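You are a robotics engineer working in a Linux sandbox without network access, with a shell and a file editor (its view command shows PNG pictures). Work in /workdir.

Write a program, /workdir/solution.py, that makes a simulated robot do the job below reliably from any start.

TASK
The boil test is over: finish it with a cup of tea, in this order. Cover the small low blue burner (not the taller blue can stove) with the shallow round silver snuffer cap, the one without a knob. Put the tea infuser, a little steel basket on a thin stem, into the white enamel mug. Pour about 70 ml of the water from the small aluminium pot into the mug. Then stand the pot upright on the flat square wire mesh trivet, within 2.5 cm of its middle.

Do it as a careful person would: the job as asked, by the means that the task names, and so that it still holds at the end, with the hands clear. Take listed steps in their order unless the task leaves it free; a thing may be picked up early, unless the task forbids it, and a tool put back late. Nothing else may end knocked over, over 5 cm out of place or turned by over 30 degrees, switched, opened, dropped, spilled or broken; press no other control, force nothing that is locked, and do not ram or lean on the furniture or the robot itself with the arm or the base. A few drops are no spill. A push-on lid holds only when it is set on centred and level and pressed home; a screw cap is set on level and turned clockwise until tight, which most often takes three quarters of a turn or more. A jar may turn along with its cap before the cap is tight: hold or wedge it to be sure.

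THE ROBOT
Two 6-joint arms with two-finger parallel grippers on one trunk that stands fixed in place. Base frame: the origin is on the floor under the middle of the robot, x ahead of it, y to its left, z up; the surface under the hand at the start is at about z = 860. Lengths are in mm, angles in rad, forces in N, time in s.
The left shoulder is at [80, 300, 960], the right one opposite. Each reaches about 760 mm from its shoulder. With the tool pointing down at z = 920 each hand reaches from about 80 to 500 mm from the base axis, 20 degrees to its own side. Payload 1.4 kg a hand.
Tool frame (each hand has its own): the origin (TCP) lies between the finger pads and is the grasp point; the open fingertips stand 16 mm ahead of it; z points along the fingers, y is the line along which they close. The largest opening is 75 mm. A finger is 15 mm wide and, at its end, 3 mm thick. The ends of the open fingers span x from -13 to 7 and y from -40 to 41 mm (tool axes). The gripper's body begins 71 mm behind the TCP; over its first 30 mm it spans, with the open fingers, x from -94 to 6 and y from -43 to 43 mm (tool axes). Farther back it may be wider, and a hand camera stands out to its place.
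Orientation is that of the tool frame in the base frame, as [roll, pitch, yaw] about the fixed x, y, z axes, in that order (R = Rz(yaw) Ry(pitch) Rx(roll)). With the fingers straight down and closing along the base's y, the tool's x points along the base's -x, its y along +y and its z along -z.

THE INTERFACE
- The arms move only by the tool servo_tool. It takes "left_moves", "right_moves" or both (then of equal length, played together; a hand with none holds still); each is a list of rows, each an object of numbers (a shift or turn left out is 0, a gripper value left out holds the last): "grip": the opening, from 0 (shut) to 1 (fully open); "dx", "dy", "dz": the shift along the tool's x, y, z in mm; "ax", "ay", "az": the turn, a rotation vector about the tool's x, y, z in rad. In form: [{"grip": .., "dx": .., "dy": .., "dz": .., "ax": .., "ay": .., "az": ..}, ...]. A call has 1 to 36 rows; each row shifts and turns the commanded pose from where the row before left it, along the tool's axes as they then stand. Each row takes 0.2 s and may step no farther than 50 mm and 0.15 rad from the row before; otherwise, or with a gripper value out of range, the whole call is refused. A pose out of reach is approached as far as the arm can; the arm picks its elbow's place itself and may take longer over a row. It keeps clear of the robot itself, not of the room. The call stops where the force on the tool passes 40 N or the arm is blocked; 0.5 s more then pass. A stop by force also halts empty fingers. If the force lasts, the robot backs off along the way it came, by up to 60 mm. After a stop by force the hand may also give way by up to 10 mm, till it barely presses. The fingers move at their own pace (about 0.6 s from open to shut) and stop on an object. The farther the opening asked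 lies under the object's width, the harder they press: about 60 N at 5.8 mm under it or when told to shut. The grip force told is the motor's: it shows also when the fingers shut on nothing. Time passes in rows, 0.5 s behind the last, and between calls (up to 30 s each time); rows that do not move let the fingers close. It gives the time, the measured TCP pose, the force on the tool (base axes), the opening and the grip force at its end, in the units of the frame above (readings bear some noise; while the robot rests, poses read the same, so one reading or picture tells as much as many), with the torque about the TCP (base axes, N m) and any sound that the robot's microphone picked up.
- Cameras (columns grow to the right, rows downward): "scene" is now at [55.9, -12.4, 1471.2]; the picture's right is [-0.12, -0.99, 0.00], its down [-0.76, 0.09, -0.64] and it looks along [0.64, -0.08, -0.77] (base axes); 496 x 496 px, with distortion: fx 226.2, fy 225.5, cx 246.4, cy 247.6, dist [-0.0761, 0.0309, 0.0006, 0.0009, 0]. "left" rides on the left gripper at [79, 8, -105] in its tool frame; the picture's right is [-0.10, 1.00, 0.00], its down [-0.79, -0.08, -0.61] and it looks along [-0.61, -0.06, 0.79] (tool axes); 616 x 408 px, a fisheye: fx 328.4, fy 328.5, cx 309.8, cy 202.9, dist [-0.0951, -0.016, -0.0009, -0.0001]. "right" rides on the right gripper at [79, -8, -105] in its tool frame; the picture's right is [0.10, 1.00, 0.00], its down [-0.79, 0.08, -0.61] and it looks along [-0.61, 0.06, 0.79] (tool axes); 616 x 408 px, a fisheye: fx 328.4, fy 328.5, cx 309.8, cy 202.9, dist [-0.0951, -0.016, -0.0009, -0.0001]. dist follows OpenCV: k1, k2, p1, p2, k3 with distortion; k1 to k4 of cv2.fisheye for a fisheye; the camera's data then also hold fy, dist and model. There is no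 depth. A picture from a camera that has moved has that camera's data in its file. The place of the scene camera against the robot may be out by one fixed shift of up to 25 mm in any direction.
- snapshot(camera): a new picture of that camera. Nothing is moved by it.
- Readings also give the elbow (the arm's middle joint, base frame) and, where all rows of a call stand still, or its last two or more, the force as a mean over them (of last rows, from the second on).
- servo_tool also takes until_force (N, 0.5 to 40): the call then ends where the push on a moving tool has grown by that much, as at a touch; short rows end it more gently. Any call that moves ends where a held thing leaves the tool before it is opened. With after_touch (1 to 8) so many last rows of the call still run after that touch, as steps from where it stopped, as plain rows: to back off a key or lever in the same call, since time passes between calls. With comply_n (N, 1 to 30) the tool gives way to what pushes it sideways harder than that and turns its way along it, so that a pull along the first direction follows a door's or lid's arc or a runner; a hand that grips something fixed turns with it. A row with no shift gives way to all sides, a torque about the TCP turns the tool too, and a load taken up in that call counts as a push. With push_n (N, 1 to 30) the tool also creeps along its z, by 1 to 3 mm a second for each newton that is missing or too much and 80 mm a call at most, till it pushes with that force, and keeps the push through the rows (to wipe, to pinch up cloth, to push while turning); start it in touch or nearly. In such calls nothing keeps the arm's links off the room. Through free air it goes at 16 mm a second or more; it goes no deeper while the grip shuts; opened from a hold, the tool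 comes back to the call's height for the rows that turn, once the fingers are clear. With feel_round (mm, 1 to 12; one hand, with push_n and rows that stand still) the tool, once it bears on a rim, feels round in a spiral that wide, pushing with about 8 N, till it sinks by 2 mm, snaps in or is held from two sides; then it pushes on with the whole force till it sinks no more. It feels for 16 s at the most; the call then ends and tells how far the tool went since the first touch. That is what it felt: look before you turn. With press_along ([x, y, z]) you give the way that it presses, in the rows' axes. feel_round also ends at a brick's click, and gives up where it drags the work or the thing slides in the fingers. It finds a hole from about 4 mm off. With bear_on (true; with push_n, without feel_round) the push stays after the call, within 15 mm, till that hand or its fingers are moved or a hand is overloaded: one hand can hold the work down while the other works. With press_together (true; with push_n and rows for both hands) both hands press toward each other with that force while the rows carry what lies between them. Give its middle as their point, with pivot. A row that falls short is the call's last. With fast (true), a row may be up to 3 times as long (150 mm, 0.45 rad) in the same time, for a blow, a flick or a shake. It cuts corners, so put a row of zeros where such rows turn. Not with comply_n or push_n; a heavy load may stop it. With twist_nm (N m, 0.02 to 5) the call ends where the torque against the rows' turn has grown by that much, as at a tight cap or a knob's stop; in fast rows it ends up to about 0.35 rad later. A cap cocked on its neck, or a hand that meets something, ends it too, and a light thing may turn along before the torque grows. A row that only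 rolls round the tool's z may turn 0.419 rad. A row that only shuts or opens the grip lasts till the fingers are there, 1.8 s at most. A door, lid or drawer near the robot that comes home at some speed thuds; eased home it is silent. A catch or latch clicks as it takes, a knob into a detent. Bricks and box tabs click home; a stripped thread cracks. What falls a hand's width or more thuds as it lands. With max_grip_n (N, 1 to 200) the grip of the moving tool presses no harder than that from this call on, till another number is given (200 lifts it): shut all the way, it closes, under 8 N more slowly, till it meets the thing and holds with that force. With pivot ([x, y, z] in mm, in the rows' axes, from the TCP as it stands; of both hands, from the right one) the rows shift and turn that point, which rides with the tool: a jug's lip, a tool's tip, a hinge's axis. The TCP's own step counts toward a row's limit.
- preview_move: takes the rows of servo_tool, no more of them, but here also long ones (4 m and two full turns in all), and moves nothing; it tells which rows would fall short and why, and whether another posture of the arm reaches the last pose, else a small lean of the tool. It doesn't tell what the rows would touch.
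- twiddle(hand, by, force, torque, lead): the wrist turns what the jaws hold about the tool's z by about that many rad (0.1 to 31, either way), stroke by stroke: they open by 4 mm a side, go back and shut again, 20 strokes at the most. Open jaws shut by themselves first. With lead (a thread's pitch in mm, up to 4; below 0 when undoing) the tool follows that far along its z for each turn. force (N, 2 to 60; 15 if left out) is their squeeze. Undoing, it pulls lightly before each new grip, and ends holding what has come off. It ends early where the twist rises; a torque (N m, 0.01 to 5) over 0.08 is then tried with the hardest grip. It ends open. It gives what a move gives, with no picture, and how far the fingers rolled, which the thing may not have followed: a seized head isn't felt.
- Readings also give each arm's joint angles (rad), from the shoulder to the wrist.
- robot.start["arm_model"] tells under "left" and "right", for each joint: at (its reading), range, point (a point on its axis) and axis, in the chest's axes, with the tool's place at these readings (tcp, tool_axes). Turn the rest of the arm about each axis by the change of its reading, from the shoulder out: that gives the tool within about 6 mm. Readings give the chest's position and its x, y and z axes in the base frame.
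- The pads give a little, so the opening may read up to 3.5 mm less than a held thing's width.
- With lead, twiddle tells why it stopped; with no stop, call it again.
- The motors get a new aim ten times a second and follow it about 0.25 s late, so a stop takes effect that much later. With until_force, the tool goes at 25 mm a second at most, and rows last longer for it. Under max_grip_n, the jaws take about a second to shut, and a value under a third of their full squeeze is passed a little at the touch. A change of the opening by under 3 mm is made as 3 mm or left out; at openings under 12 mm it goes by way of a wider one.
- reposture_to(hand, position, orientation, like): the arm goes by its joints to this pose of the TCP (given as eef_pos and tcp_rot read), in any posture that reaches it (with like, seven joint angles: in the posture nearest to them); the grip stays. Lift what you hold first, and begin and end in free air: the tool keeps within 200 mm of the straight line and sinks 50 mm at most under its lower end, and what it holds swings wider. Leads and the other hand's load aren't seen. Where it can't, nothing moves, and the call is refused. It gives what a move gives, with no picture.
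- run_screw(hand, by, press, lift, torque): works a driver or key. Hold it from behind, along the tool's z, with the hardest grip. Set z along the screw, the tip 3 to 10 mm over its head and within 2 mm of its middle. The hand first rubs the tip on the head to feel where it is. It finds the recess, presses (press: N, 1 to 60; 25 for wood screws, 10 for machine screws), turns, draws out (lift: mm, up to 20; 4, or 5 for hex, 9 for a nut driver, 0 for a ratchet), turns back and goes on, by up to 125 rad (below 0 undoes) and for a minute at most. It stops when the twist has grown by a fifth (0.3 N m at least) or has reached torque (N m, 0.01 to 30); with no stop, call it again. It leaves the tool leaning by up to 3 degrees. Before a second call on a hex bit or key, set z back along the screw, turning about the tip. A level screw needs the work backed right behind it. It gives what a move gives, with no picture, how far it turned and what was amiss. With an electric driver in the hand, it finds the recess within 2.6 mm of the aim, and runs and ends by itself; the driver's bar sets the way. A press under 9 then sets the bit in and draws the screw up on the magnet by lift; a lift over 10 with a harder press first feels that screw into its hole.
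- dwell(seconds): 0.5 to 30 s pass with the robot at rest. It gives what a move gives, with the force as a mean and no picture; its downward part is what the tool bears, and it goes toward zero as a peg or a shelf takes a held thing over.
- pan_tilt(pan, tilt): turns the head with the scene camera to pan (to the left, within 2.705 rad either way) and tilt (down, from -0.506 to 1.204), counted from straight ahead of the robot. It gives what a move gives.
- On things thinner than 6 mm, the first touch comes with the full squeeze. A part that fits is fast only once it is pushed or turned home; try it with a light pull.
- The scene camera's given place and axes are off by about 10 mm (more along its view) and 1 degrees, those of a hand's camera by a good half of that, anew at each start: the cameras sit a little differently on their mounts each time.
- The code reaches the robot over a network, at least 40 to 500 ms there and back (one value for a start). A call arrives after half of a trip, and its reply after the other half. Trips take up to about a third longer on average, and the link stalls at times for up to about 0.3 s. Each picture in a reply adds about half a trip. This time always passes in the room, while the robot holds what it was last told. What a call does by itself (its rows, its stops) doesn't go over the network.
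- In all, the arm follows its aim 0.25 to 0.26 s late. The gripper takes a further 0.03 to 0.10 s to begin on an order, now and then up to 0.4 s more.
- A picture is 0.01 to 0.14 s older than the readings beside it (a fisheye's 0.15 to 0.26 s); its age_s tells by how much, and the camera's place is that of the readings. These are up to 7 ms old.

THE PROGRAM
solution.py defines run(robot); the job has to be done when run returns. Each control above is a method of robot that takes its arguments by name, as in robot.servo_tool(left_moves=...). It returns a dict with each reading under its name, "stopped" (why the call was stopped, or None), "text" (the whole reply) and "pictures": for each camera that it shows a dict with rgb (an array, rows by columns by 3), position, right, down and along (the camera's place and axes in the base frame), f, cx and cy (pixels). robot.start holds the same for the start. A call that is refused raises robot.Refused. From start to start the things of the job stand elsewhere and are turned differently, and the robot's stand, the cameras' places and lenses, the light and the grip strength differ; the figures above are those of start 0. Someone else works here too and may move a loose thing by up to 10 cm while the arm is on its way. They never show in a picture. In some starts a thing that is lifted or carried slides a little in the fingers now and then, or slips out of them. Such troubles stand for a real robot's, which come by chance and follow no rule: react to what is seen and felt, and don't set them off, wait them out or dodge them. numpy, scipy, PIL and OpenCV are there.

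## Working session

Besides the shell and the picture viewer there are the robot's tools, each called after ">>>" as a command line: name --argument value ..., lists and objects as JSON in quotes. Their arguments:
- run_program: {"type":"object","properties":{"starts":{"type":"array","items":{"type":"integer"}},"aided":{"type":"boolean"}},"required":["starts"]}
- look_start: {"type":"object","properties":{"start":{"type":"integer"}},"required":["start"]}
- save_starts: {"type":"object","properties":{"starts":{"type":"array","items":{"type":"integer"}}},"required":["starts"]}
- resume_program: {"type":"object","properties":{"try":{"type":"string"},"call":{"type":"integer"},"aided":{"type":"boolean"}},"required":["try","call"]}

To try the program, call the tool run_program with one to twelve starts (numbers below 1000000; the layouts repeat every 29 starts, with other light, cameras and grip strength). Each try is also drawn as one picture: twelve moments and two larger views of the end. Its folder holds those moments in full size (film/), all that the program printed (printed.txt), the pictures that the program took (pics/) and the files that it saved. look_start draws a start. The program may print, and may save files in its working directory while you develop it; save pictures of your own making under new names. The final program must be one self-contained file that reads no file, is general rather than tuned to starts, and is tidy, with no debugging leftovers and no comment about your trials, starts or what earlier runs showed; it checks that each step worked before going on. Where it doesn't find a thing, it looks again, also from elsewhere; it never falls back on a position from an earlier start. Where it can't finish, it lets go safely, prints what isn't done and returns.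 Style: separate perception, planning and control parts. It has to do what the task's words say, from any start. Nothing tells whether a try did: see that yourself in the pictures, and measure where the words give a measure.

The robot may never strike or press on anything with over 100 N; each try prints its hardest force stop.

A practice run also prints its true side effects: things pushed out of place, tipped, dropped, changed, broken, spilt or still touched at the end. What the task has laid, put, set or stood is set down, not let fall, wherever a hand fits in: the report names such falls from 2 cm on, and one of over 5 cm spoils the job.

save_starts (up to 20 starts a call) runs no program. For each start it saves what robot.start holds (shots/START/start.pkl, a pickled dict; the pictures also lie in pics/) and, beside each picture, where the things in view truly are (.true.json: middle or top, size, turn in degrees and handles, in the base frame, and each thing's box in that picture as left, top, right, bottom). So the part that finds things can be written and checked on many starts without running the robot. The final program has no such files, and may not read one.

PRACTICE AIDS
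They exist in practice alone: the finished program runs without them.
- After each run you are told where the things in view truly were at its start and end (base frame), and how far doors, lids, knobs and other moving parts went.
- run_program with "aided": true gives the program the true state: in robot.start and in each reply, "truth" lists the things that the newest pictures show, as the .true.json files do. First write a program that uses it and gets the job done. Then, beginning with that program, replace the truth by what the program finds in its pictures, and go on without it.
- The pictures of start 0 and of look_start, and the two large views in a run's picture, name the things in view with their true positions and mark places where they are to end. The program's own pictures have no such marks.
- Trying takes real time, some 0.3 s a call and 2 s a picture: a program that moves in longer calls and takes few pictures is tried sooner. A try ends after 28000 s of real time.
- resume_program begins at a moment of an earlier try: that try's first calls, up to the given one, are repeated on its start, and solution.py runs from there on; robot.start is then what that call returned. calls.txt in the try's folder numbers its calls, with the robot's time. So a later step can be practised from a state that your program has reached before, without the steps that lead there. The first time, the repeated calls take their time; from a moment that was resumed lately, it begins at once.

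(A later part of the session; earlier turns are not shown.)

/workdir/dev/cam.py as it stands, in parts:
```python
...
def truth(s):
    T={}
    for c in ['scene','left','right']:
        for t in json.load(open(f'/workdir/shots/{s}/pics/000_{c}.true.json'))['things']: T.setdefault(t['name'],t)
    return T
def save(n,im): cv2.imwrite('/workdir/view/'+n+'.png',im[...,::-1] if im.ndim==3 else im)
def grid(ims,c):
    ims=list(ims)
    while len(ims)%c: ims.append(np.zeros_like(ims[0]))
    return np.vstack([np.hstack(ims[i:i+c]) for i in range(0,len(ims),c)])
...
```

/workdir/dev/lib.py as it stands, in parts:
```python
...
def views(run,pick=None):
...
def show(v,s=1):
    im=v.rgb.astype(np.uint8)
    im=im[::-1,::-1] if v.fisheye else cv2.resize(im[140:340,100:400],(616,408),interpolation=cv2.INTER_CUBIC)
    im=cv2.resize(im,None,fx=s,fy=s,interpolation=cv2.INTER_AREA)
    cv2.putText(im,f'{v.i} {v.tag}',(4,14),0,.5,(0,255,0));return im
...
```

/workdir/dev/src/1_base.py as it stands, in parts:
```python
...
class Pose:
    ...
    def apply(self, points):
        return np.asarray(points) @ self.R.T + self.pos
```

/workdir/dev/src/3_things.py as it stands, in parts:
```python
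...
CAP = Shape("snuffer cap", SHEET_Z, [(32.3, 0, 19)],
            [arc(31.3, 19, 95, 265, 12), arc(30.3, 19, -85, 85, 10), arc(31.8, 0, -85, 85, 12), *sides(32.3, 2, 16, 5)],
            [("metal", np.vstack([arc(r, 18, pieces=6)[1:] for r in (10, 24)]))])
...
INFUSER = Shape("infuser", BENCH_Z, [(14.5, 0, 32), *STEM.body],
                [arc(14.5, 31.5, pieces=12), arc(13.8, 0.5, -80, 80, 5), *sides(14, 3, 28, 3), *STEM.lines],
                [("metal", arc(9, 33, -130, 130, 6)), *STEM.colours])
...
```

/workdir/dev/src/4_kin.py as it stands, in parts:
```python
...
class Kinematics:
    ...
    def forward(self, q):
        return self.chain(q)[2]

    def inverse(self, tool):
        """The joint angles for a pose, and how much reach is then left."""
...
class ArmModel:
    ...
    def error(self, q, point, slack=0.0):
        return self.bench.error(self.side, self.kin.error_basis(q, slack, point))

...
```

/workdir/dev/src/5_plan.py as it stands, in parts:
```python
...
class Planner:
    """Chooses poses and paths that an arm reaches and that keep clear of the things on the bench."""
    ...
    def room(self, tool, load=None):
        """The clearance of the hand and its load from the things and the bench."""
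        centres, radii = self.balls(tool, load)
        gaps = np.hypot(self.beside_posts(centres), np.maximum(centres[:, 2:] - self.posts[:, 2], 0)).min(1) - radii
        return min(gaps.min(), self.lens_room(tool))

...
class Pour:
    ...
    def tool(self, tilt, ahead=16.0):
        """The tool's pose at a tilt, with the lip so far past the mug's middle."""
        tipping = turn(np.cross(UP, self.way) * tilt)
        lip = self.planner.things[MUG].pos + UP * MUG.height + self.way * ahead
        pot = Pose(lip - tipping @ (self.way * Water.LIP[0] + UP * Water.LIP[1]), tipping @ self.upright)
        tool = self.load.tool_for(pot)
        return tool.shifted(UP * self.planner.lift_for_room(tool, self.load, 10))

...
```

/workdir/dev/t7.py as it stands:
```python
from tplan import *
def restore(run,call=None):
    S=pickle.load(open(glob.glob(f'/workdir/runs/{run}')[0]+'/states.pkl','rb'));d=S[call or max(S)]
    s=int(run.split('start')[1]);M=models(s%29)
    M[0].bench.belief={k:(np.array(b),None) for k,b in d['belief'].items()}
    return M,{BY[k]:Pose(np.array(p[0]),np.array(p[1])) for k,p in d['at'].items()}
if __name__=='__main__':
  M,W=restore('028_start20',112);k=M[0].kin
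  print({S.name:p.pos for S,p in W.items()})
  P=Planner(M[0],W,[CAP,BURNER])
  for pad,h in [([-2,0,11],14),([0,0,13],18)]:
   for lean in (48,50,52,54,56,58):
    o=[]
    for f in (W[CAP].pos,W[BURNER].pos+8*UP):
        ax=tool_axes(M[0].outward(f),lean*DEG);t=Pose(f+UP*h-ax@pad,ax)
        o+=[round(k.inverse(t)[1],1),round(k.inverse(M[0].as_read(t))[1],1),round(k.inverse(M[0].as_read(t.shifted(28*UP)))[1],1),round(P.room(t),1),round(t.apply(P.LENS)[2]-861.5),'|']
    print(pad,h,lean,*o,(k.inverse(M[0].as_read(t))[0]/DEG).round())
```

>>> run_program --starts '[20,1,8,9]' --aided true

```text
start 20: the program ran to its end; ended at 525 s after 281 calls; force stops 0; side effects: none; picture: runs/031_start20/film.png
truly, at the start (base frame, mm): silver snuffer cap middle [710.0, 168.0, 871.0], turned 115.0 degrees; small blue burner middle [696.0, 71.0, 873.0], turned 174.0 degrees; steel tea infuser middle [473.0, 160.0, 912.0], turned 150.0 degrees; enamel mug middle [550.0, -205.0, 900.0], turned -154.0 degrees; aluminium pot middle [697.0, -47.0, 891.0], turned 178.0 degrees; mesh trivet top top [545.0, 30.0, 862.0], turned -90.0 degrees; square mesh trivet middle [545.0, 30.0, 861.0], turned -90.0 degrees; lighter trigger middle [667.0, 490.0, 881.0], slid to -0.0 (shut 0.0, open 3.0); scale power button middle [719.0, -182.0, 876.0], slid to -0.0 (shut 0.0, open 2.0); green long lighter middle [669.0, 463.0, 870.0], turned -86.0 degrees; teaspoon middle [655.0, -500.0, 867.0], turned -87.0 degrees; scale tare button middle [743.0, -265.0, 876.0], slid to -0.0 (shut 0.0, open 2.0); white bottle cap middle [790.0, -345.0, 867.0], turned -90.0 degrees; black digital scale middle [786.0, -207.0, 869.0], turned -74.0 degrees; aluminium pot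 lid middle [795.0, 405.0, 870.0], turned -90.0 degrees; stopwatch start button middle [767.0, 492.0, 878.0], slid to -0.0 (shut 0.0, open 2.0)
truly, at the end (base frame, mm): silver snuffer cap middle [701.0, 69.0, 879.0], turned 108.0 degrees; small blue burner middle [697.0, 70.0, 873.0], turned 173.0 degrees; steel tea infuser middle [550.0, -198.0, 916.0], turned 111.0 degrees; enamel mug middle [550.0, -205.0, 900.0], turned -154.0 degrees; aluminium pot middle [545.0, 28.0, 891.0], turned -137.0 degrees; mesh trivet top top [541.0, 31.0, 862.0], turned -91.0 degrees; teaspoon middle [655.0, -500.0, 867.0], turned -87.0 degrees; lighter trigger middle [667.0, 490.0, 881.0], slid to -0.0 (shut 0.0, open 3.0); green long lighter middle [669.0, 463.0, 870.0], turned -86.0 degrees
truly, parts that move: lighter trigger slides from 0 (shut) to 3 (open) mm: -0 at the start, -0 to -0 on the way, -0 at the end; scale power button slides from 0 (shut) to 2 (open) mm: -0 at the start, -0 to -0 on the way, -0 at the end; scale tare button slides from 0 (shut) to 2 (open) mm: -0 at the start, -0 to -0 on the way, -0 at the end; stopwatch start button slides from 0 (shut) to 2 (open) mm: -0 at the start, -0 to -0 on the way, -0 at the end; stopwatch reset button slides from 0 (shut) to 2 (open) mm: -0 at the start, -0 to -0 on the way, -0 at the end

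start 1: the program ran to its end; ended at 289 s after 125 calls; force stops 3, the hardest at 40 N; side effects: snuffer is still touched; picture: runs/031_start1/film.png
truly, at the start (base frame, mm): silver snuffer cap middle [622.0, 147.0, 871.0], turned -111.0 degrees; small blue burner middle [626.0, 8.0, 873.0], turned -140.0 degrees; steel tea infuser middle [540.0, 152.0, 912.0], turned -136.0 degrees; enamel mug middle [556.0, -243.0, 900.0], turned 116.0 degrees; aluminium pot middle [757.0, -48.0, 891.0], turned 93.0 degrees; mesh trivet top top [495.0, 30.0, 862.0], turned -90.0 degrees; square mesh trivet middle [495.0, 30.0, 861.0], turned -90.0 degrees; lighter trigger middle [617.0, 490.0, 881.0], slid to -0.0 (shut 0.0, open 3.0); scale power button middle [669.0, -182.0, 876.0], slid to -0.0 (shut 0.0, open 2.0); scale tare button middle [693.0, -265.0, 876.0], slid to -0.0 (shut 0.0, open 2.0); green long lighter middle [619.0, 463.0, 870.0], turned -86.0 degrees; teaspoon middle [605.0, -500.0, 867.0], turned -87.0 degrees; white bottle cap middle [740.0, -345.0, 867.0], turned -90.0 degrees; black digital scale middle [736.0, -207.0, 869.0], turned -74.0 degrees; aluminium pot lid middle [745.0, 405.0, 870.0], turned -90.0 degrees; stopwatch start button middle [717.0, 492.0, 878.0], slid to -0.0 (shut 0.0, open 2.0)
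truly, at the end (base frame, mm): silver snuffer cap middle [311.0, 429.0, 1033.0], turned -72.0 degrees; small blue burner middle [627.0, 8.0, 873.0], turned -139.0 degrees; steel tea infuser middle [534.0, 152.0, 912.0], turned -131.0 degrees; enamel mug middle [556.0, -243.0, 900.0], turned 116.0 degrees; aluminium pot middle [758.0, -48.0, 891.0], turned 93.0 degrees; mesh trivet top top [495.0, 30.0, 862.0], turned -90.0 degrees; lighter trigger middle [617.0, 490.0, 881.0], slid to -0.0 (shut 0.0, open 3.0); teaspoon middle [605.0, -500.0, 867.0], turned -87.0 degrees; green long lighter middle [619.0, 463.0, 870.0], turned -86.0 degrees
truly, parts that move: lighter trigger slides from 0 (shut) to 3 (open) mm: -0 at the start, -0 to -0 on the way, -0 at the end; scale power button slides from 0 (shut) to 2 (open) mm: -0 at the start, -0 to -0 on the way, -0 at the end; scale tare button slides from 0 (shut) to 2 (open) mm: -0 at the start, -0 to -0 on the way, -0 at the end; stopwatch start button slides from 0 (shut) to 2 (open) mm: -0 at the start, -0 to -0 on the way, -0 at the end; stopwatch reset button slides from 0 (shut) to 2 (open) mm: -0 at the start, -0 to -0 on the way, -0 at the end

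start 8: the program ran to its end; ended at 599 s after 302 calls; force stops 0; side effects: none; picture: runs/031_start8/film.png
truly, at the start (base frame, mm): silver snuffer cap middle [644.0, 91.0, 871.0], turned 91.0 degrees; small blue burner middle [610.0, -7.0, 873.0], turned 22.0 degrees; steel tea infuser middle [493.0, 218.0, 912.0], turned 159.0 degrees; enamel mug middle [423.0, -235.0, 900.0], turned -154.0 degrees; aluminium pot middle [757.0, -93.0, 891.0], turned 20.0 degrees; mesh trivet top top [495.0, -20.0, 862.0], turned -90.0 degrees; scale power button middle [669.0, -232.0, 876.0], slid to -0.0 (shut 0.0, open 2.0); scale tare button middle [693.0, -315.0, 876.0], slid to -0.0 (shut 0.0, open 2.0); black digital scale middle [736.0, -257.0, 869.0], turned -74.0 degrees; white bottle cap middle [740.0, -395.0, 867.0], turned -90.0 degrees; green long lighter middle [619.0, 413.0, 870.0], turned -86.0 degrees; square mesh trivet middle [495.0, -20.0, 861.0], turned -90.0 degrees; teaspoon middle [605.0, -550.0, 867.0], turned -87.0 degrees; aluminium heat sheet middle [694.0, -20.0, 861.0], turned -90.0 degrees; stopwatch start button middle [717.0, 442.0, 878.0], slid to -0.0 (shut 0.0, open 2.0); aluminium pot lid middle [745.0, 355.0, 870.0], turned -90.0 degrees
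truly, at the end (base frame, mm): silver snuffer cap middle [611.0, -6.0, 879.0], turned 82.0 degrees; small blue burner middle [610.0, -7.0, 873.0], turned 22.0 degrees; steel tea infuser middle [420.0, -222.0, 916.0], turned 114.0 degrees; enamel mug middle [423.0, -235.0, 900.0], turned -154.0 degrees; aluminium pot middle [492.0, -15.0, 891.0], turned 43.0 degrees; mesh trivet top top [495.0, -20.0, 862.0], turned -90.0 degrees; lighter trigger middle [617.0, 440.0, 881.0], slid to -0.0 (shut 0.0, open 3.0); green long lighter middle [619.0, 413.0, 870.0], turned -86.0 degrees; teaspoon middle [605.0, -550.0, 867.0], turned -87.0 degrees; scale tare button middle [693.0, -315.0, 876.0], slid to -0.0 (shut 0.0, open 2.0)
truly, parts that move: scale power button slides from 0 (shut) to 2 (open) mm: -0 at the start, -0 to -0 on the way, -0 at the end; scale tare button slides from 0 (shut) to 2 (open) mm: -0 at the start, -0 to -0 on the way, -0 at the end; stopwatch start button slides from 0 (shut) to 2 (open) mm: -0 at the start, -0 to -0 on the way, -0 at the end; lighter trigger slides from 0 (shut) to 3 (open) mm: -0 at the start, -0 to -0 on the way, -0 at the end; stopwatch reset button slides from 0 (shut) to 2 (open) mm: -0 at the start, -0 to -0 on the way, -0 at the end; kit bin lid turns from 0 (shut) to 110 (open) degrees: -0 at the start, -0 to -0 on the way, -0 at the end

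start 9: the program ran to its end; ended at 587 s after 307 calls; force stops 0; side effects: none; picture: runs/031_start9/film.png
truly, at the start (base frame, mm): silver snuffer cap middle [638.0, 127.0, 871.0], turned -66.0 degrees; small blue burner middle [631.0, 14.0, 873.0], turned -77.0 degrees; steel tea infuser middle [496.0, 120.0, 912.0], turned -43.0 degrees; enamel mug middle [395.0, -228.0, 900.0], turned -70.0 degrees; aluminium pot middle [763.0, -85.0, 891.0], turned 178.0 degrees; mesh trivet top top [495.0, -20.0, 862.0], turned -90.0 degrees; scale power button middle [669.0, -232.0, 876.0], slid to -0.0 (shut 0.0, open 2.0); scale tare button middle [693.0, -315.0, 876.0], slid to -0.0 (shut 0.0, open 2.0); black digital scale middle [736.0, -257.0, 869.0], turned -74.0 degrees; white bottle cap middle [740.0, -395.0, 867.0], turned -90.0 degrees; green long lighter middle [619.0, 413.0, 870.0], turned -86.0 degrees; square mesh trivet middle [495.0, -20.0, 861.0], turned -90.0 degrees; teaspoon middle [605.0, -550.0, 867.0], turned -87.0 degrees; aluminium heat sheet middle [694.0, -20.0, 861.0], turned -90.0 degrees; aluminium pot lid middle [745.0, 355.0, 870.0], turned -90.0 degrees; dark weighing dish middle [853.0, -231.0, 875.0], turned -90.0 degrees
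truly, at the end (base frame, mm): silver snuffer cap middle [631.0, 15.0, 879.0], turned -55.0 degrees; small blue burner middle [631.0, 14.0, 873.0], turned -77.0 degrees; steel tea infuser middle [374.0, -221.0, 916.0], turned -72.0 degrees; enamel mug middle [395.0, -228.0, 900.0], turned -70.0 degrees; aluminium pot middle [501.0, -24.0, 891.0], turned -127.0 degrees; mesh trivet top top [495.0, -20.0, 862.0], turned -90.0 degrees; lighter trigger middle [617.0, 440.0, 881.0], slid to -0.0 (shut 0.0, open 3.0); green long lighter middle [619.0, 413.0, 870.0], turned -86.0 degrees; teaspoon middle [605.0, -550.0, 867.0], turned -87.0 degrees
truly, parts that move: scale power button slides from 0 (shut) to 2 (open) mm: -0 at the start, -0 to -0 on the way, -0 at the end; scale tare button slides from 0 (shut) to 2 (open) mm: -0 at the start, -0 to -0 on the way, -0 at the end; thermometer power button slides from 0 (shut) to 2 (open) mm: -0 at the start, -0 to -0 on the way, -0 at the end; stopwatch start button slides from 0 (shut) to 2 (open) mm: -0 at the start, -0 to -0 on the way, -0 at the end; thermometer unit button slides from 0 (shut) to 2 (open) mm: -0 at the start, -0 to -0 on the way, -0 at the end; lighter trigger slides from 0 (shut) to 3 (open) mm: -0 at the start, -0 to -0 on the way, -0 at the end; stopwatch reset button slides from 0 (shut) to 2 (open) mm: -0 at the start, -0 to -0 on the way, -0 at the end; kit bin lid turns from 0 (shut) to 110 (open) degrees: -0 at the start, -0 to -0 on the way, -0 at the end
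```

```bash
cd /workdir/dev; python3 sm.py 031
```

```text
## 031_start1 search 0.69 0.66 0.82 0.60 0.65 0.80 unlocated 0 mount 0.98 0.97
  cap c46 left l52 s-66 (13,7,38) r.84 STOP 70 left [614.4 157.2 876.8] t: 157.9 SETBACK 70 the left arm stopped: stopped in row 6 (left hand): the force on the tool passed its limit at 40 N  STOP 76 left [616.6 159.9 873.] t: 167.6 SETBACK 76 the left arm stopped: stopped in row 1 (left hand): the force on the tool passed its limit at 40 N  cap c82 left l38 s20 (6,14,5) r.41[-8,-7,-2] SETBACK 88 the cap isn't where it was cap c94 left l36 s15 (6,14,6) r.42 shut 0.0[-6,2,11] SETBACK 120 the cap isn't in the hand STOP 122 left [591.7 154.5 913.1] t: 275.3 SETBACK 122 the left arm stopped: it fell short STOP 123 left [590.9 159.1 916.5] t: 277.8 SETBACK 123 the left arm stopped: stopped in row 1 (left hand): the force on the tool passed its limit at 40 N Not done: cover the burner; put the infuser into the mug; pour the water and stand the pot on the trivet (the  USE 490 MB 52 s cpu 289 s 125 calls
## 031_start20 search 0.61 0.74 0.82 0.63 0.68 0.82 unlocated 0 mount 0.98 0.96
  cap c46 left l54 s0 (6,7,24) r.73[-5,2,2] v14L.56[5,0,1,0,7] c.69[1,0,5] END [1.6 -1.81 8.] bur 0.00
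  infuser c101 right l48 s0 (24,24,20) r.74 v20L.73[1,0,-7,0,0] v21L.58[-1,1,5,0,0] down[6,1,7] END 0.84
  w0.65 94.7 w0.64 90.9 w0.68 94.7 pot c153 right l66 s-35 (6,7,47) r.63 pour c183 36.7 79.7 way 85 hand 41 c.63[-2,-5,7] SETBACK 197 the pot can't be set down there as it is held w0.54 17.1 w0.13 135.0 w0.64 18.8 w0.62 15.4 POURED 77 pot c231 right l64 s-25 (13,14,47) r.63 w0.54 20.5 w0.44 16.2 w0.57 22.2 END tri 0.72 [0 1] [0.2 0.68 2.] USE 623 MB 72 s cpu 525 s 281 calls
## 031_start8 search 0.65 0.63 0.76 0.62 0.62 0.84 unlocated 0 mount 0.94 0.99
  cap c46 left l46 s0 (24,24,8) r.70 c.90 END [0.11 1.72 8.] bur 0.00
  infuser c94 left l54 s0 (13,14,26) r.61 END 0.65
  w0.44 87.0 w0.54 99.3 w0.39 88.5 pot c149 right l66 s0 (6,7,35) r.54 pour c176 39.0 84.3 way 65 hand 21 c.57 w0.41 35.6 w0.37 29.7 w0.37 33.9 END tri 0.73 [0 0] [1.25 0.2 2.] POURED 53 pot c223 right l46 s-5 (24,24,1) r.72 pour c249 58.5 84.3 way -103 hand -59 c.59 w0.34 29.7 w0.44 28.9 w0.33 29.7 w0.55 30.6 w0.60 28.9 END tri 0.68 [0 0] [0.29 -0.25 2.] POURED 58 USE 621 MB 69 s cpu 599 s 302 calls
## 031_start9 search 0.63 0.67 0.80 0.65 0.67 0.82 unlocated 0 mount 0.95 0.99
  cap c46 left l50 s-15 (24,24,16) r.74 c.87 END [2. 0.64 8.] bur 0.00
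  infuser c91 right l44 s0 (24,24,16) r.77 v22L.60[-3,0,5,0,-3] END 0.73
  w0.63 31.4 w0.48 87.0 w0.73 28.9 shift pot [700. -120. 860.] pot c137 right l70 s0 (13,14,49) r.57 pot c174 right l60 s-25 (24,24,32) r.54[-6,-1,2] STOP 198 right [684.9 -125.8 1049.5] t: 381.3 SETBACK 198 the right arm stopped: stopped in row 12 (right hand): the held thing left the tool; the commanded w0.41 88.5 w0.51 81.5 w0.60 23.0 w0.38 86.2 pot c228 right l58 s-45 (24,24,23) r.63 pour c263 40.2 87.2 way 100 hand 45 c.62 w0.42 5.1 w0.56 4.3 w0.49 8.6 END tri 0.71 [1 1] [1.02 -1.68 2.] POURED 79 USE 631 MB 66 s cpu 587 s 307 calls
```

```bash
cd /workdir/dev; sed -n '/belief left/,$p' ../runs/031_start1/log.txt | cut -c1-260 | head -70
```

```text
belief left [-0.4   0.62 -0.05  3.84 -1.14 -1.32  0.04 -0.01  0.3  -0.01 -0.12  0.06  0.02 -0.02  0.01  0.    0.33 -0.58 -0.01]
belief right [-0.38 -0.24 -0.06 -1.41 -0.52 -1.29  0.04  0.    0.04 -0.01 -0.05  0.01  0.01 -0.01  0.01 -0.02 -0.06 -0.38  0.  ]
  search mug 0.69 [ 565.  -258.5  860. ]
  search pot 0.66 [766.  -50.5 861.5]
  search burner 0.82 [629.5   7.  861.5]
  search snuffer cap 0.60 [627.5 148.  861.5]
  search infuser 0.65 [543.  151.5 860. ]
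  search trivet 0.80 [497.5  29.  860. ]
== cover the burner 42 77.8
 v11 left True 821 1636 [-5.7  2.2 -0.9 -0.1 -0.2  0. ] 30
  v11 mug 0.70 [ 6 -4] | bur 0.87 [ 5 -4] | snu 0.63 [-1  2] | tri 0.82 [4 0]
pick snuffer cap c46 left lean 52 swing -66 (13, 7, 38)
   settle -2.8 10.5 [-0.6 -0.6 -1.1] 0.3 sag 3.0
  v12 ready 0.84 [ 3.19 -2.51 -0.96] vs truth [ 7.7 -0.  -1. ] tilt 0.0/0
   settle -1.7 -2.5 6.9 5.6 -4.8 4.1 -8.0 -3.7 [1.  0.5 3.8] 0.6 sag 0.3
   settle 1.7 5.4 -10.5 -7.0 6.3 [0.7 0.5 0.9] 0.7 sag -1.6
  shut 63.6 [-0.1  -0.23 -2.29] lag [-1.21  3.    1.01] vs truth [ 8.7 -0.  -1. ] tilt 0.0/0
  STOP 70 left [614.4 157.2 876.8] t: 157.9
left_eef_pos: [615.0, 153.5, 888.3]
left_tcp_rot: [3.142, 0.885, 1.772]
left_force: [12.7, 0.5, 1.3]
left_moment: [-0.02, 0.05, 0.03]
left_finger_gap: 63.6
left_grip_force: 18.9
left_joint angles: [0.089, 1.168, 0.0, 0.508, 1.129, 0.737, -1.131]
left_elbow: [321.9, 277.0, 1064.1]
right_eef_pos: [303.1, -426.6, 1057.9]
right_tcp_rot: [-3.131, 0.178, 2.63]
right_force: [0.4, -0.3, -0.3]
rig
SETBACK 70 the left arm stopped: stopped in row 6 (left hand): the force on the tool passed its limit at 40 N (the readings are from after the stop); the commanded pose is now the measured one
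   settle 6.0 -7.9 -9.7 [-0.5 -3.   0. ] 0.2 sag -10.9
  STOP 76 left [616.6 159.9 873. ] t: 167.6
left_eef_pos: [616.8, 154.1, 884.6]
left_tcp_rot: [3.127, 0.882, 1.756]
left_force: [-10.6, 0.5, -3.9]
left_mean force: [-23.97, 0.43, -3.11]
left_moment: [0.02, 0.07, 0.04]
left_finger_gap: 74.5
left_grip_force: 0.1
left_joint angles: [0.089, 1.176, 0.0, 0.504, 1.126, 0.738, -1.141]
left_elbow: [323.1, 277.1, 1061.1]
right_eef_pos: [303.1, -426.6, 1057.9]
right_tcp_rot: [-3.131, 0.178, 2
SETBACK 76 the left arm stopped: stopped in row 1 (left hand): the force on the tool passed its limit at 40 N (the readings are from after the stop); the commanded pose is now the measured one
 v13 left True 1041 1948 [ 0.1 -0.3  1.  -0.2  0.1 -0.1] 2
  v13 pot 0.55 [5 1] | bur 0.89 [-2  2] | snu 0.55 [-11  -1]
 v14 left True 1174 1824 [ 0.9 -0.3  1.5 -0.   0.  -0. ] 3
  v14 bur 0.89 [0 0] | snu 0.50 [-3 10]
pick snuffer cap c82 left lean 38 swing 20 (6, 14, 5)
   settle -12.4 -8.9 [-0.4  1.5 -1.8] 1.1 sag -17.2
  v15 ready 0.41 [-8.14 -7.33 -2.2 ] vs truth [-1.   1.7 -2.2] tilt 0.0/0
  v15 pot 0.30 sight 1.0 wide 0.34 [-18  14] | bur 0.79 [-14   8] | snu 0.47 [-14  -6] | inf 0.43 sight 1.0 wide 0.43 [-4  2]
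SETBACK 88 the snuffer cap isn't where it was
 v16 left True 487 1305 [ 1.2 -0.7  0.7  0.2  0.  -0.2] 4
  v16 mug 0.75 [ 4 -1] | pot 0.69 [ 4 -2]
 v17 left True 1366 2003 [ 0.3  0.1  0.1 -0.   0.  -0. ] 0
  v17 mug 0.72 [ 4 -2] | bur 0.86 [0 0] | snu 0.55 [10  0] | tri 0.82 [0 1]
pick snuffer cap c94 left lean 36 swing 15 (6, 14, 6)
   settle -11.4 -5.5 -3.8 [0.9 0.5 0.9] 0.3 sag -16.7
  v18 ready 0.42 [-2.94 -2.46 -1.41] vs truth [ 0.2  1.  -1.4] tilt 0.0/0
   settle -18.6 -16.3 -15.4 -14.4 -14.6 -14.0 -13.5 -13.5 [ -1.9   0.2 -13.6] 2.7 sag -20.0
   settle -30.4 -28.7 -27.7 -26.8 -26.6 -25.9 -26.4 -26.0 [ -5.5   0.2 -26.1] 6.0 sag -20.0
  shut 0.0 [-6.29  2.15 11.29] lag [-14.58   3.01 -29.26] vs truth [ 0.2 -8.  -1.4] tilt 0.0/0
SETBACK 120 the snuffer cap isn't in the hand
  STOP 122 left [591.7 154.5 913.1] t: 275.3
left_eef_pos: [592.2, 145.3, 925.7]
left_tcp_rot: [3.08, 0.464, -3.103]
left_force: [-6.2, 1.5, 0.9]
left_moment: [-0.03, -0.02, -0.01]
```

View /workdir/runs/031_start1/film.png

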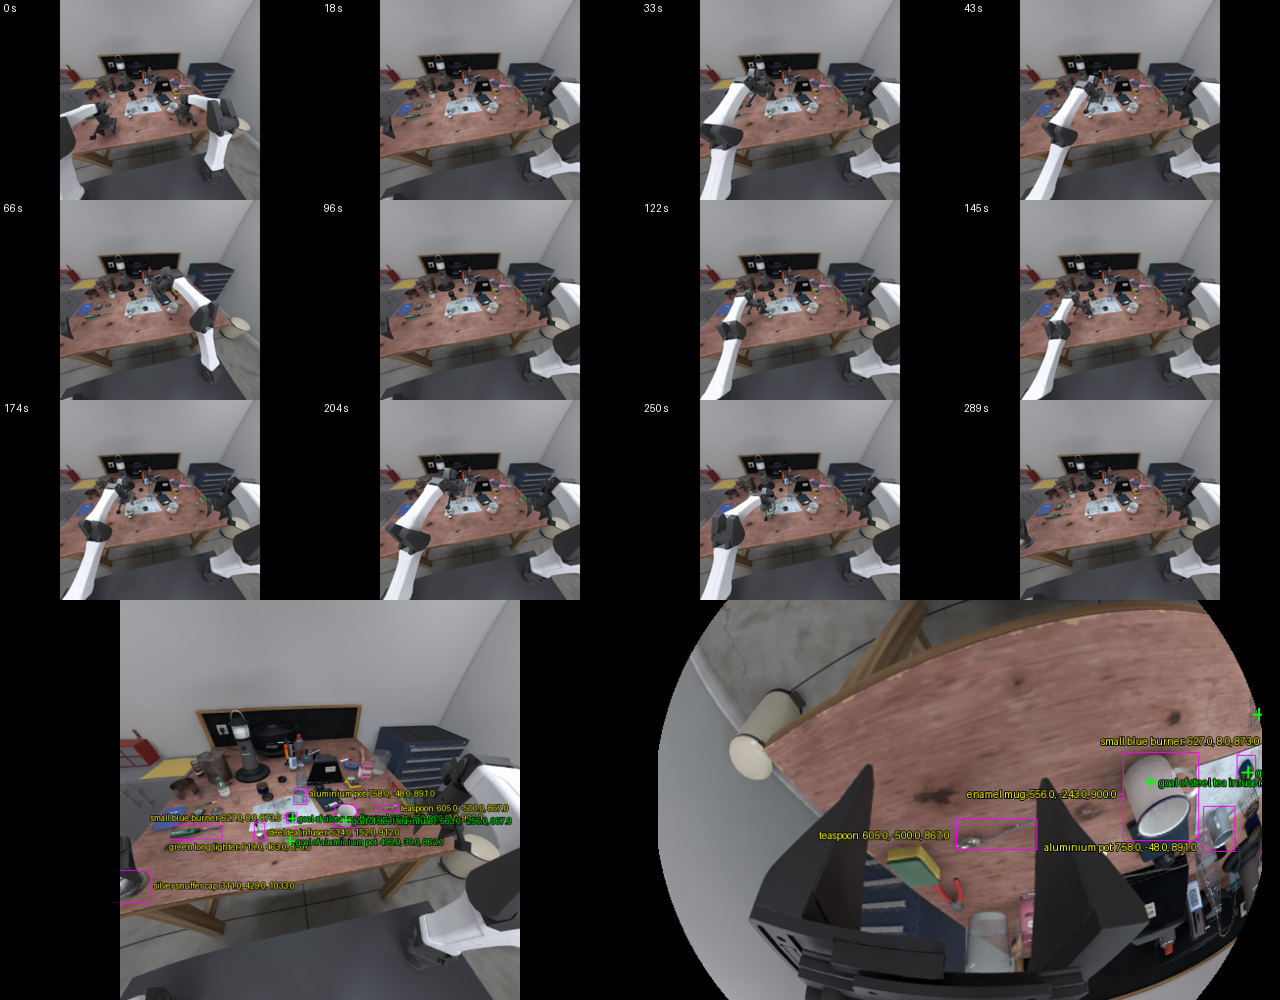

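```bash
cd /workdir/dev; sed -n '/STOP 122/,$p' ../runs/031_start1/log.txt | grep -v right_ | cut -c1-200; cat > t8.py <<'E'
from t7 import *
M,W=restore('031_start1',100);m=M[0]
V=views('031_start1',lambda i,d:i in(12,15,17,18))
top=np.array([541,152,965.])
for v in V: print(v.i,v.call,v.tool.pos,'infuser top in tool',v.tool.inverse().apply(top),W[INFUSER].pos,v.truth['infuser']['centre'],v.truth['infuser']['tilt'])
for l in pickle.load(open('../runs/031_start1/lag.pkl','rb')):
    if 82<l[5]<122 and l[0]=='left':
        rd=m.kin.forward(l[2]);t=rd+m.error(l[2],rd.pos);print(l[5],t.pos.round(),'lag',l[6].round(),t.inverse().apply(top).round(),round(Planner(m,W,[CAP]).room(t)))
save('a',grid([show(v,.9) for v in V],2))
E
python3 t8.py
```

```text
  STOP 122 left [591.7 154.5 913.1] t: 275.3
left_eef_pos: [592.2, 145.3, 925.7]
left_tcp_rot: [3.08, 0.464, -3.103]
left_force: [-6.2, 1.5, 0.9]
left_moment: [-0.03, -0.02, -0.01]
left_finger_gap: 0.0
left_grip_force: 23.3
left_joint angles: [0.323, 1.122, 0.0, 0.335, 1.264, 1.787, 0.33]
left_elbow: [305.1, 218.0, 1074.0]
left hand out of reach, approached as far as the arm can: row 2 (row 2: the arm can't take that pose from this 
SETBACK 122 the left arm stopped: it fell short
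  STOP 123 left [590.9 159.1 916.5] t: 277.8
left_eef_pos: [591.4, 150.7, 928.7]
left_tcp_rot: [3.061, 0.482, -3.094]
left_force: [-0.8, 1.0, -1.0]
left_mean force: [-18.75, 6.37, 2.61]
left_moment: [0.05, 0.23, 0.05]
left_finger_gap: 44.1
left_grip_force: 0.1
left_joint angles: [0.321, 1.045, 0.0, 0.482, 1.189, 1.813, 0.335]
left_elbow: [295.9, 222.0, 1091.8]
SETBACK 123 the left arm stopped: stopped in row 1 (left hand): the force on the tool passed its limit at 40 N (the readings are from after the stop); the commanded pose is now the measured one
Not done: cover the burner; put the infuser into the mug; pour the water and stand the pot on the trivet (the left arm stopped: stopped in row 1 (left hand): the force on the tool passed its limit at 
USE 490 MB 52 s cpu 289 s 125 calls
12 52 [619.5  192.4  907.75] infuser top in tool [-61.35 -84.16 -15.02] [539. 153. 860.] [540.0, 152.0, 912.0] 0
15 88 [585.74 154.41 915.76] infuser top in tool [  3.74   1.73 -66.45] [539. 153. 860.] [540.0, 152.0, 912.0] 0
17 94 [597.74 140.51 968.53] infuser top in tool [ 52.04  -4.14 -25.29] [539. 153. 860.] [540.0, 152.0, 912.0] 0
18 101 [581.74 152.97 914.21] infuser top in tool [  2.81  -0.77 -65.05] [539. 153. 860.] [540.0, 152.0, 912.0] 0
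83 [591. 153. 928.] lag [ -5.   1. -16.] [ 14.   3. -60.] 18
84 [591. 154. 926.] lag [ -5.   1. -13.] [ 12.   3. -62.] 16
85 [587. 155. 923.] lag [ -6.   1. -20.] [  9.   2. -62.] 14
86 [587. 155. 917.] lag [ -7.   0. -20.] [  5.   1. -66.] 9
87 [587. 155. 917.] lag [ -7.   0. -20.] [  5.   1. -66.] 9
89 [ 578.   34. 1092.] lag [  4.  -3. -17.] [154.  88.  16.] 149
90 [ 578.   33. 1092.] lag [  4.  -3. -17.] [154.  88.  15.] 149
92 [598. 142. 965.] lag [ -3.   1. -13.] [ 50.  -5. -28.] 52
93 [598. 142. 968.] lag [ -3.   1. -16.] [ 52.  -5. -26.] 53
95 [589. 154. 928.] lag [ -5.   0. -14.] [ 14.  -3. -59.] 20
96 [588. 153. 926.] lag [ -5.  -1. -12.] [ 13.  -1. -60.] 19
97 [584. 153. 921.] lag [ -6.  -2. -15.] [  7.  -2. -61.] 15
98 [582. 152. 919.] lag [ -6.  -1. -18.] [  5.  -0. -61.] 14
99 [581. 152. 914.] lag [ -5.  -1. -16.] [  3.  -0. -65.] 10
100 [581. 152. 914.] lag [ -5.  -1. -16.] [  3.   0. -65.] 10
102 [599. 147. 916.] lag [-13.   1. -36.] [ 14.   4. -75.] 10
103 [594. 149. 914.] lag [-14.   2. -37.] [ 11.   2. -72.] 10
104 [590. 151. 913.] lag [-13.   3. -35.] [ 10.   2. -71.] 10
105 [591. 153. 912.] lag [-12.   2. -34.] [ 11.  -1. -72.] 11
106 [593. 153. 912.] lag [-14.   1. -34.] [ 13.  -0. -73.] 12
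107 [592. 152. 912.] lag [-13.   1. -33.] [ 12.   1. -73.] 11
108 [591. 152. 911.] lag [-12.  -0. -33.] [ 12.   1. -72.] 11
109 [593. 150. 911.] lag [-14.  -1. -33.] [ 14.   3. -73.] 11
110 [593. 150. 911.] lag [-14.  -0. -33.] [ 14.   4. -73.] 11
111 [616. 144. 910.] lag [-24.   4. -51.] [ 27.   8. -89.] 17
112 [608. 150. 909.] lag [-23.   4. -48.] [ 24.   3. -84.] 17
113 [607. 151. 908.] lag [-23.   5. -47.] [ 26.   2. -84.] 19
114 [608. 151. 907.] lag [-24.   5. -46.] [ 28.   3. -85.] 20
115 [605. 152. 906.] lag [-21.   4. -45.] [ 27.   2. -83.] 19
116 [608. 151. 906.] lag [-23.   4. -44.] [ 29.   4. -85.] 21
117 [610. 150. 906.] lag [-26.   5. -45.] [ 30.   4. -86.] 21
118 [609. 151. 906.] lag [-25.   5. -44.] [ 29.   5. -86.] 20
119 [610. 151. 906.] lag [-26.   4. -44.] [ 29.   5. -86.] 21
120 [598. 152. 892.] lag [-15.   3. -29.] [ 17.   5. -91.] 9
121 [598. 152. 892.] lag [-15.   3. -29.] [ 17.   5. -91.] 9
```

View /workdir/view/a.png

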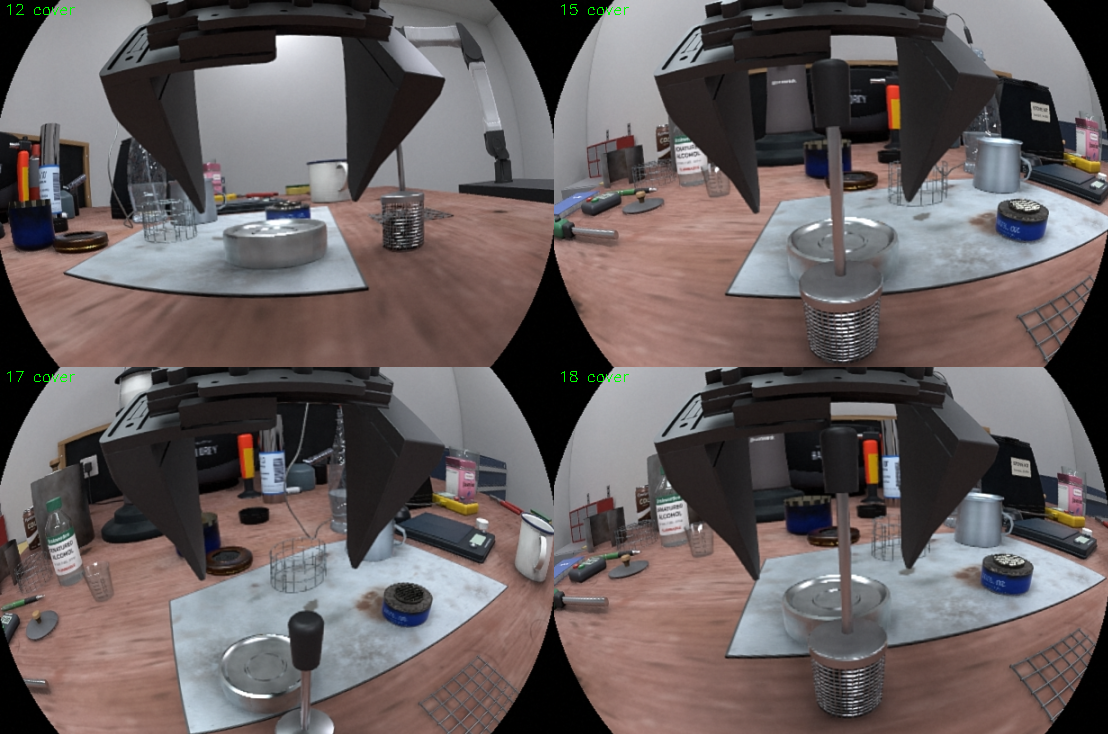

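```bash
cd /workdir/dev; sed -n '/== pour/,$p' ../runs/031_start9/log.txt | grep -v '^left_\| True ' | cut -c1-230 | head -75; cat > t8.py <<'E'
from t7 import *
V=views('031_start9',lambda i,d:172<d['call']<216)
for v in V: print(v.i,v.call,v.gap,v.truth['pot']['centre'],v.truth['pot']['tilt'],v.truth['pot']['yaw'])
save('a',grid([show(v,.7) for v in V],3))
E
python3 t8.py
```

```text
== pour the water and stand the pot on the trivet 122 242.6
  v24 pot 0.73 [0 0] | snu 0.67 [-1  3]
  water 0.73 28.9 handle -183 pot [763.0, -85.0, 891.0] yaw 178.0 tilt 0 z [862.0, 920.0]
  v28 pot 0.71 [0 0] | snu 0.71 [0 0]
shift pot [ 700. -120.  860.]
pick pot c137 right lean 70 swing 0 (13, 14, 49)
   settle -8.7 [ 0.4 -0.7 -2.7] 0.3 sag -6.9
  v29 ready 0.57 [-0.82  1.17 -0.23] vs truth [ 1.  -2.8 -0.4] tilt 0.0/0
   settle -1.7 [0.  0.9 0.8] 0.2 sag -8.3
   settle [-1.4  0.5 -0.2] 0.3 sag -8.3
  shut 62.6 [ 0.67 -0.77 -0.48] lag [-0.87 -0.   -7.96] vs truth [ 1.  -1.8 -0.4] tilt 0.0/0
   settle 13.8 5.5 5.0 6.6 [-0.5 -0.   1.9] 0.4 sag 16.4
  v30 load 0.64 gap 62.6 [-0.6  0.4  0.5  0.   0. ] vs truth [ 2.6 -1.6  1.4] tilt 0.4/1
  v31 load 0.63 gap 62.6 [ 1.   0.1 -0.8  0.   0. ] vs truth [ 1.3 -2.8 -1. ] tilt 0.4/0
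   settle -9.0 -3.1 -2.2 2.0 2.4 [0.1 1.2 1.4] 0.2 sag 8.0
   settle [-0.6  1.1  0.3] 0.2 sag 8.0
   settle -2.0 -1.6 -1.6 [-1.9 -0.2 -1.7] 0.9 sag 3.8
  down [1.88 0.24 0.67] lag [-1.32  2.53  2.04]
  v32 pot 0.66 [4 0] | snu 0.71 [2 0]
pick pot c174 right lean 60 swing -25 (24, 24, 32)
   settle -2.9 [-0.2  1.   1.5] 0.2 sag -2.3
  v33 ready 0.54 [-5.99 -0.84  1.7 ] vs truth [ 0.1 -2.5  0. ] tilt 0.0/0
   settle -6.1 -2.8 2.5 2.9 3.6 [ 0.   0.3 -0.1] 0.3 sag -3.0
   settle -3.0 -2.2 [0.  0.1 0.6] 0.3 sag -7.2
  shut 62.6 [ 0.27 -0.04 -0.29] lag [-1.05  0.04 -6.97] vs truth [-0.9 -1.5  0. ] tilt 0.0/0
   settle 12.7 7.1 5.8 5.9 4.6 [-0.6  0.9  3.8] 0.3 sag 20.0
  v34 load 0.54 gap 62.6 [-0.6 -0.   1.4  0.   0. ] vs truth [ 0.9 -2.5  1.6] tilt 0.4/1
  STOP 198 right [ 684.9 -125.8 1049.5] t: 381.3
right_eef_pos: [683.8, -123.1, 1055.8]
right_tcp_rot: [3.027, 1.094, 2.901]
right_force: [2.9, 1.6, 1.0]
r
SETBACK 198 the right arm stopped: stopped in row 12 (right hand): the held thing left the tool; the commanded pose is now the measured one
  v35 pot 0.15 sight 1.0 wide 0.71 [-15 -46] | snu 0.70 [0 0]
  v36 pot 0.59 [-3  0] | snu 0.66 [-1  2]
  v37 pot 0.66 [4 2] | snu 0.73 [ 0 -2]
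  water 0.38 86.2 handle -195 pot [672.0, -174.0, 891.0] yaw 167.0 tilt 0 z [862.0, 920.0]
  v42 pot 0.59 [0 0] | snu 0.65 [-1  2]
pick pot c228 right lean 58 swing -45 (24, 24, 23)
   settle 7.9 [ 1.  -0.4  2.5] 0.3 sag 6.3
  v43 ready 0.63 [-2.49 -0.72  0.73] vs truth [ 0.3 -2.   0.6] tilt 0.0/0
   settle -14.2 -2.6 [0.4 0.2 0.4] 0.2 sag -7.1
   settle 1.1 3.4 1.9 3.6 3.9 4.8 [-0.7  0.2 -0.5] 0.1 sag 7.8
  shut 61.8 [0.74 0.3  0.28] lag [1.13 2.92 6.82] vs truth [ 0.3 -2.   0.6] tilt 0.0/0
   settle 3.4 -2.9 2.3 [ 0.  -3.3 -1.4] 0.6 sag 10.9
  v44 load 0.59 gap 61.8 [ 0.6 -0.3 -0.1  0.   0. ] vs truth [-0.5 -2.4  0.3] tilt 0.2/0
   settle -2.2 -3.4 -3.3 [-0.1 -1.8  0.4] 0.3 sag 3.9
  v45 load 0.54 gap 61.8 [ 1.  -0.1 -0.7  0.   0. ] vs truth [-1.   1.8 -1.9] tilt 0.1/1
  v45 mug 0.43 sight 0.7 wide 0.43 [1 2]
   settle -0.2 [ 1.  -2.4  1. ] 0.6 sag 3.7
  v46 load 0.55 gap 61.8 [-0.2 -0.1  0.3  0.   0. ] vs truth [-0.3  0.9 -1.5] tilt 0.1/1
  v46 
pour c263 40.2 87.2 way 100 hand 45
   settle 0.1 2.2 [0.1 0.1 1.4] 0.3 sag 5.5
  v47 load 0.50 gap 61.8 [ 0.5  0.1 -0.6  0.   0. ] vs truth [-0.7 -2.5 -3.3] tilt 40.4/40
  confirm 0.62 [ 0.57 -3.61 -2.97] vs truth [ 0.  -1.6 -3. ] tilt 0.0/0
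   settle [0.8 0.5 0.2] 0.4 sag 5.5
  v48 load 0.55 gap 61.5 [-0.2 -0.1  0.3  0.   0. ] vs truth [-0.7 -4.1 -3.1] tilt 43.3/43
   settle -5.6 [-0.9  1.  -0.9] 0.6 sag 1.1
  v49 load 0.52 gap 61.5 [0. 0. 0. 0. 0.] vs truth [ 0.3  0.3 -0.8] tilt 0.6/1
  v49 tri 0.77 [0 1]
   settle [-0.8 -0.2 -0.7] 0.6 sag 1.1
  v50 load 0.51 gap 61.5 [ 0.1 -0.1  0.1  0.   0. ] vs truth [ 0.9  0.  -1.1] tilt 0.6/1
  v50 tri 0.77 [0 1]
   settle [-0.2  0.3  0.2] 0.5 sag 1.1
   settle [-0.5 -0.2 -1.5] 0.6 sag 1.1
   settle [-0.1 -0.  -1.3] 0.6 sag 1.1
  down [0.09 0.05 0.32] lag [ 3.24  2.09 -0.26]
  v51 pot 0.67 [2 0] | snu 0.81 [ 2 -3]
  water 0.49 8.6 handle -132 pot [501.0, -24.0, 891.0] yaw -127.0 tilt 0 z [862.0, 921.0]
  END tri 0.71 [1 1] [ 1.02 -1.68  2.  ] trivet [495.0, -20.0, 861.0] yaw -90.0 tilt 0 z [860.0, 862.0]
  POURED 79.16787229560838
USE 631 MB 66 s cpu 587 s 307 calls
32 174 74.5 [701.0, -123.0, 891.0] 0 178.0
33 179 74.5 [701.0, -123.0, 891.0] 0 178.0
34 197 62.6 [702.0, -124.0, 901.0] 1 177.0
35 206 75.1 [672.0, -174.0, 891.0] 0 167.0
36 209 75.1 [672.0, -174.0, 891.0] 0 167.0
37 212 75.1 [672.0, -174.0, 891.0] 0 167.0
38 215 75.1 [672.0, -174.0, 891.0] 0 167.0
```

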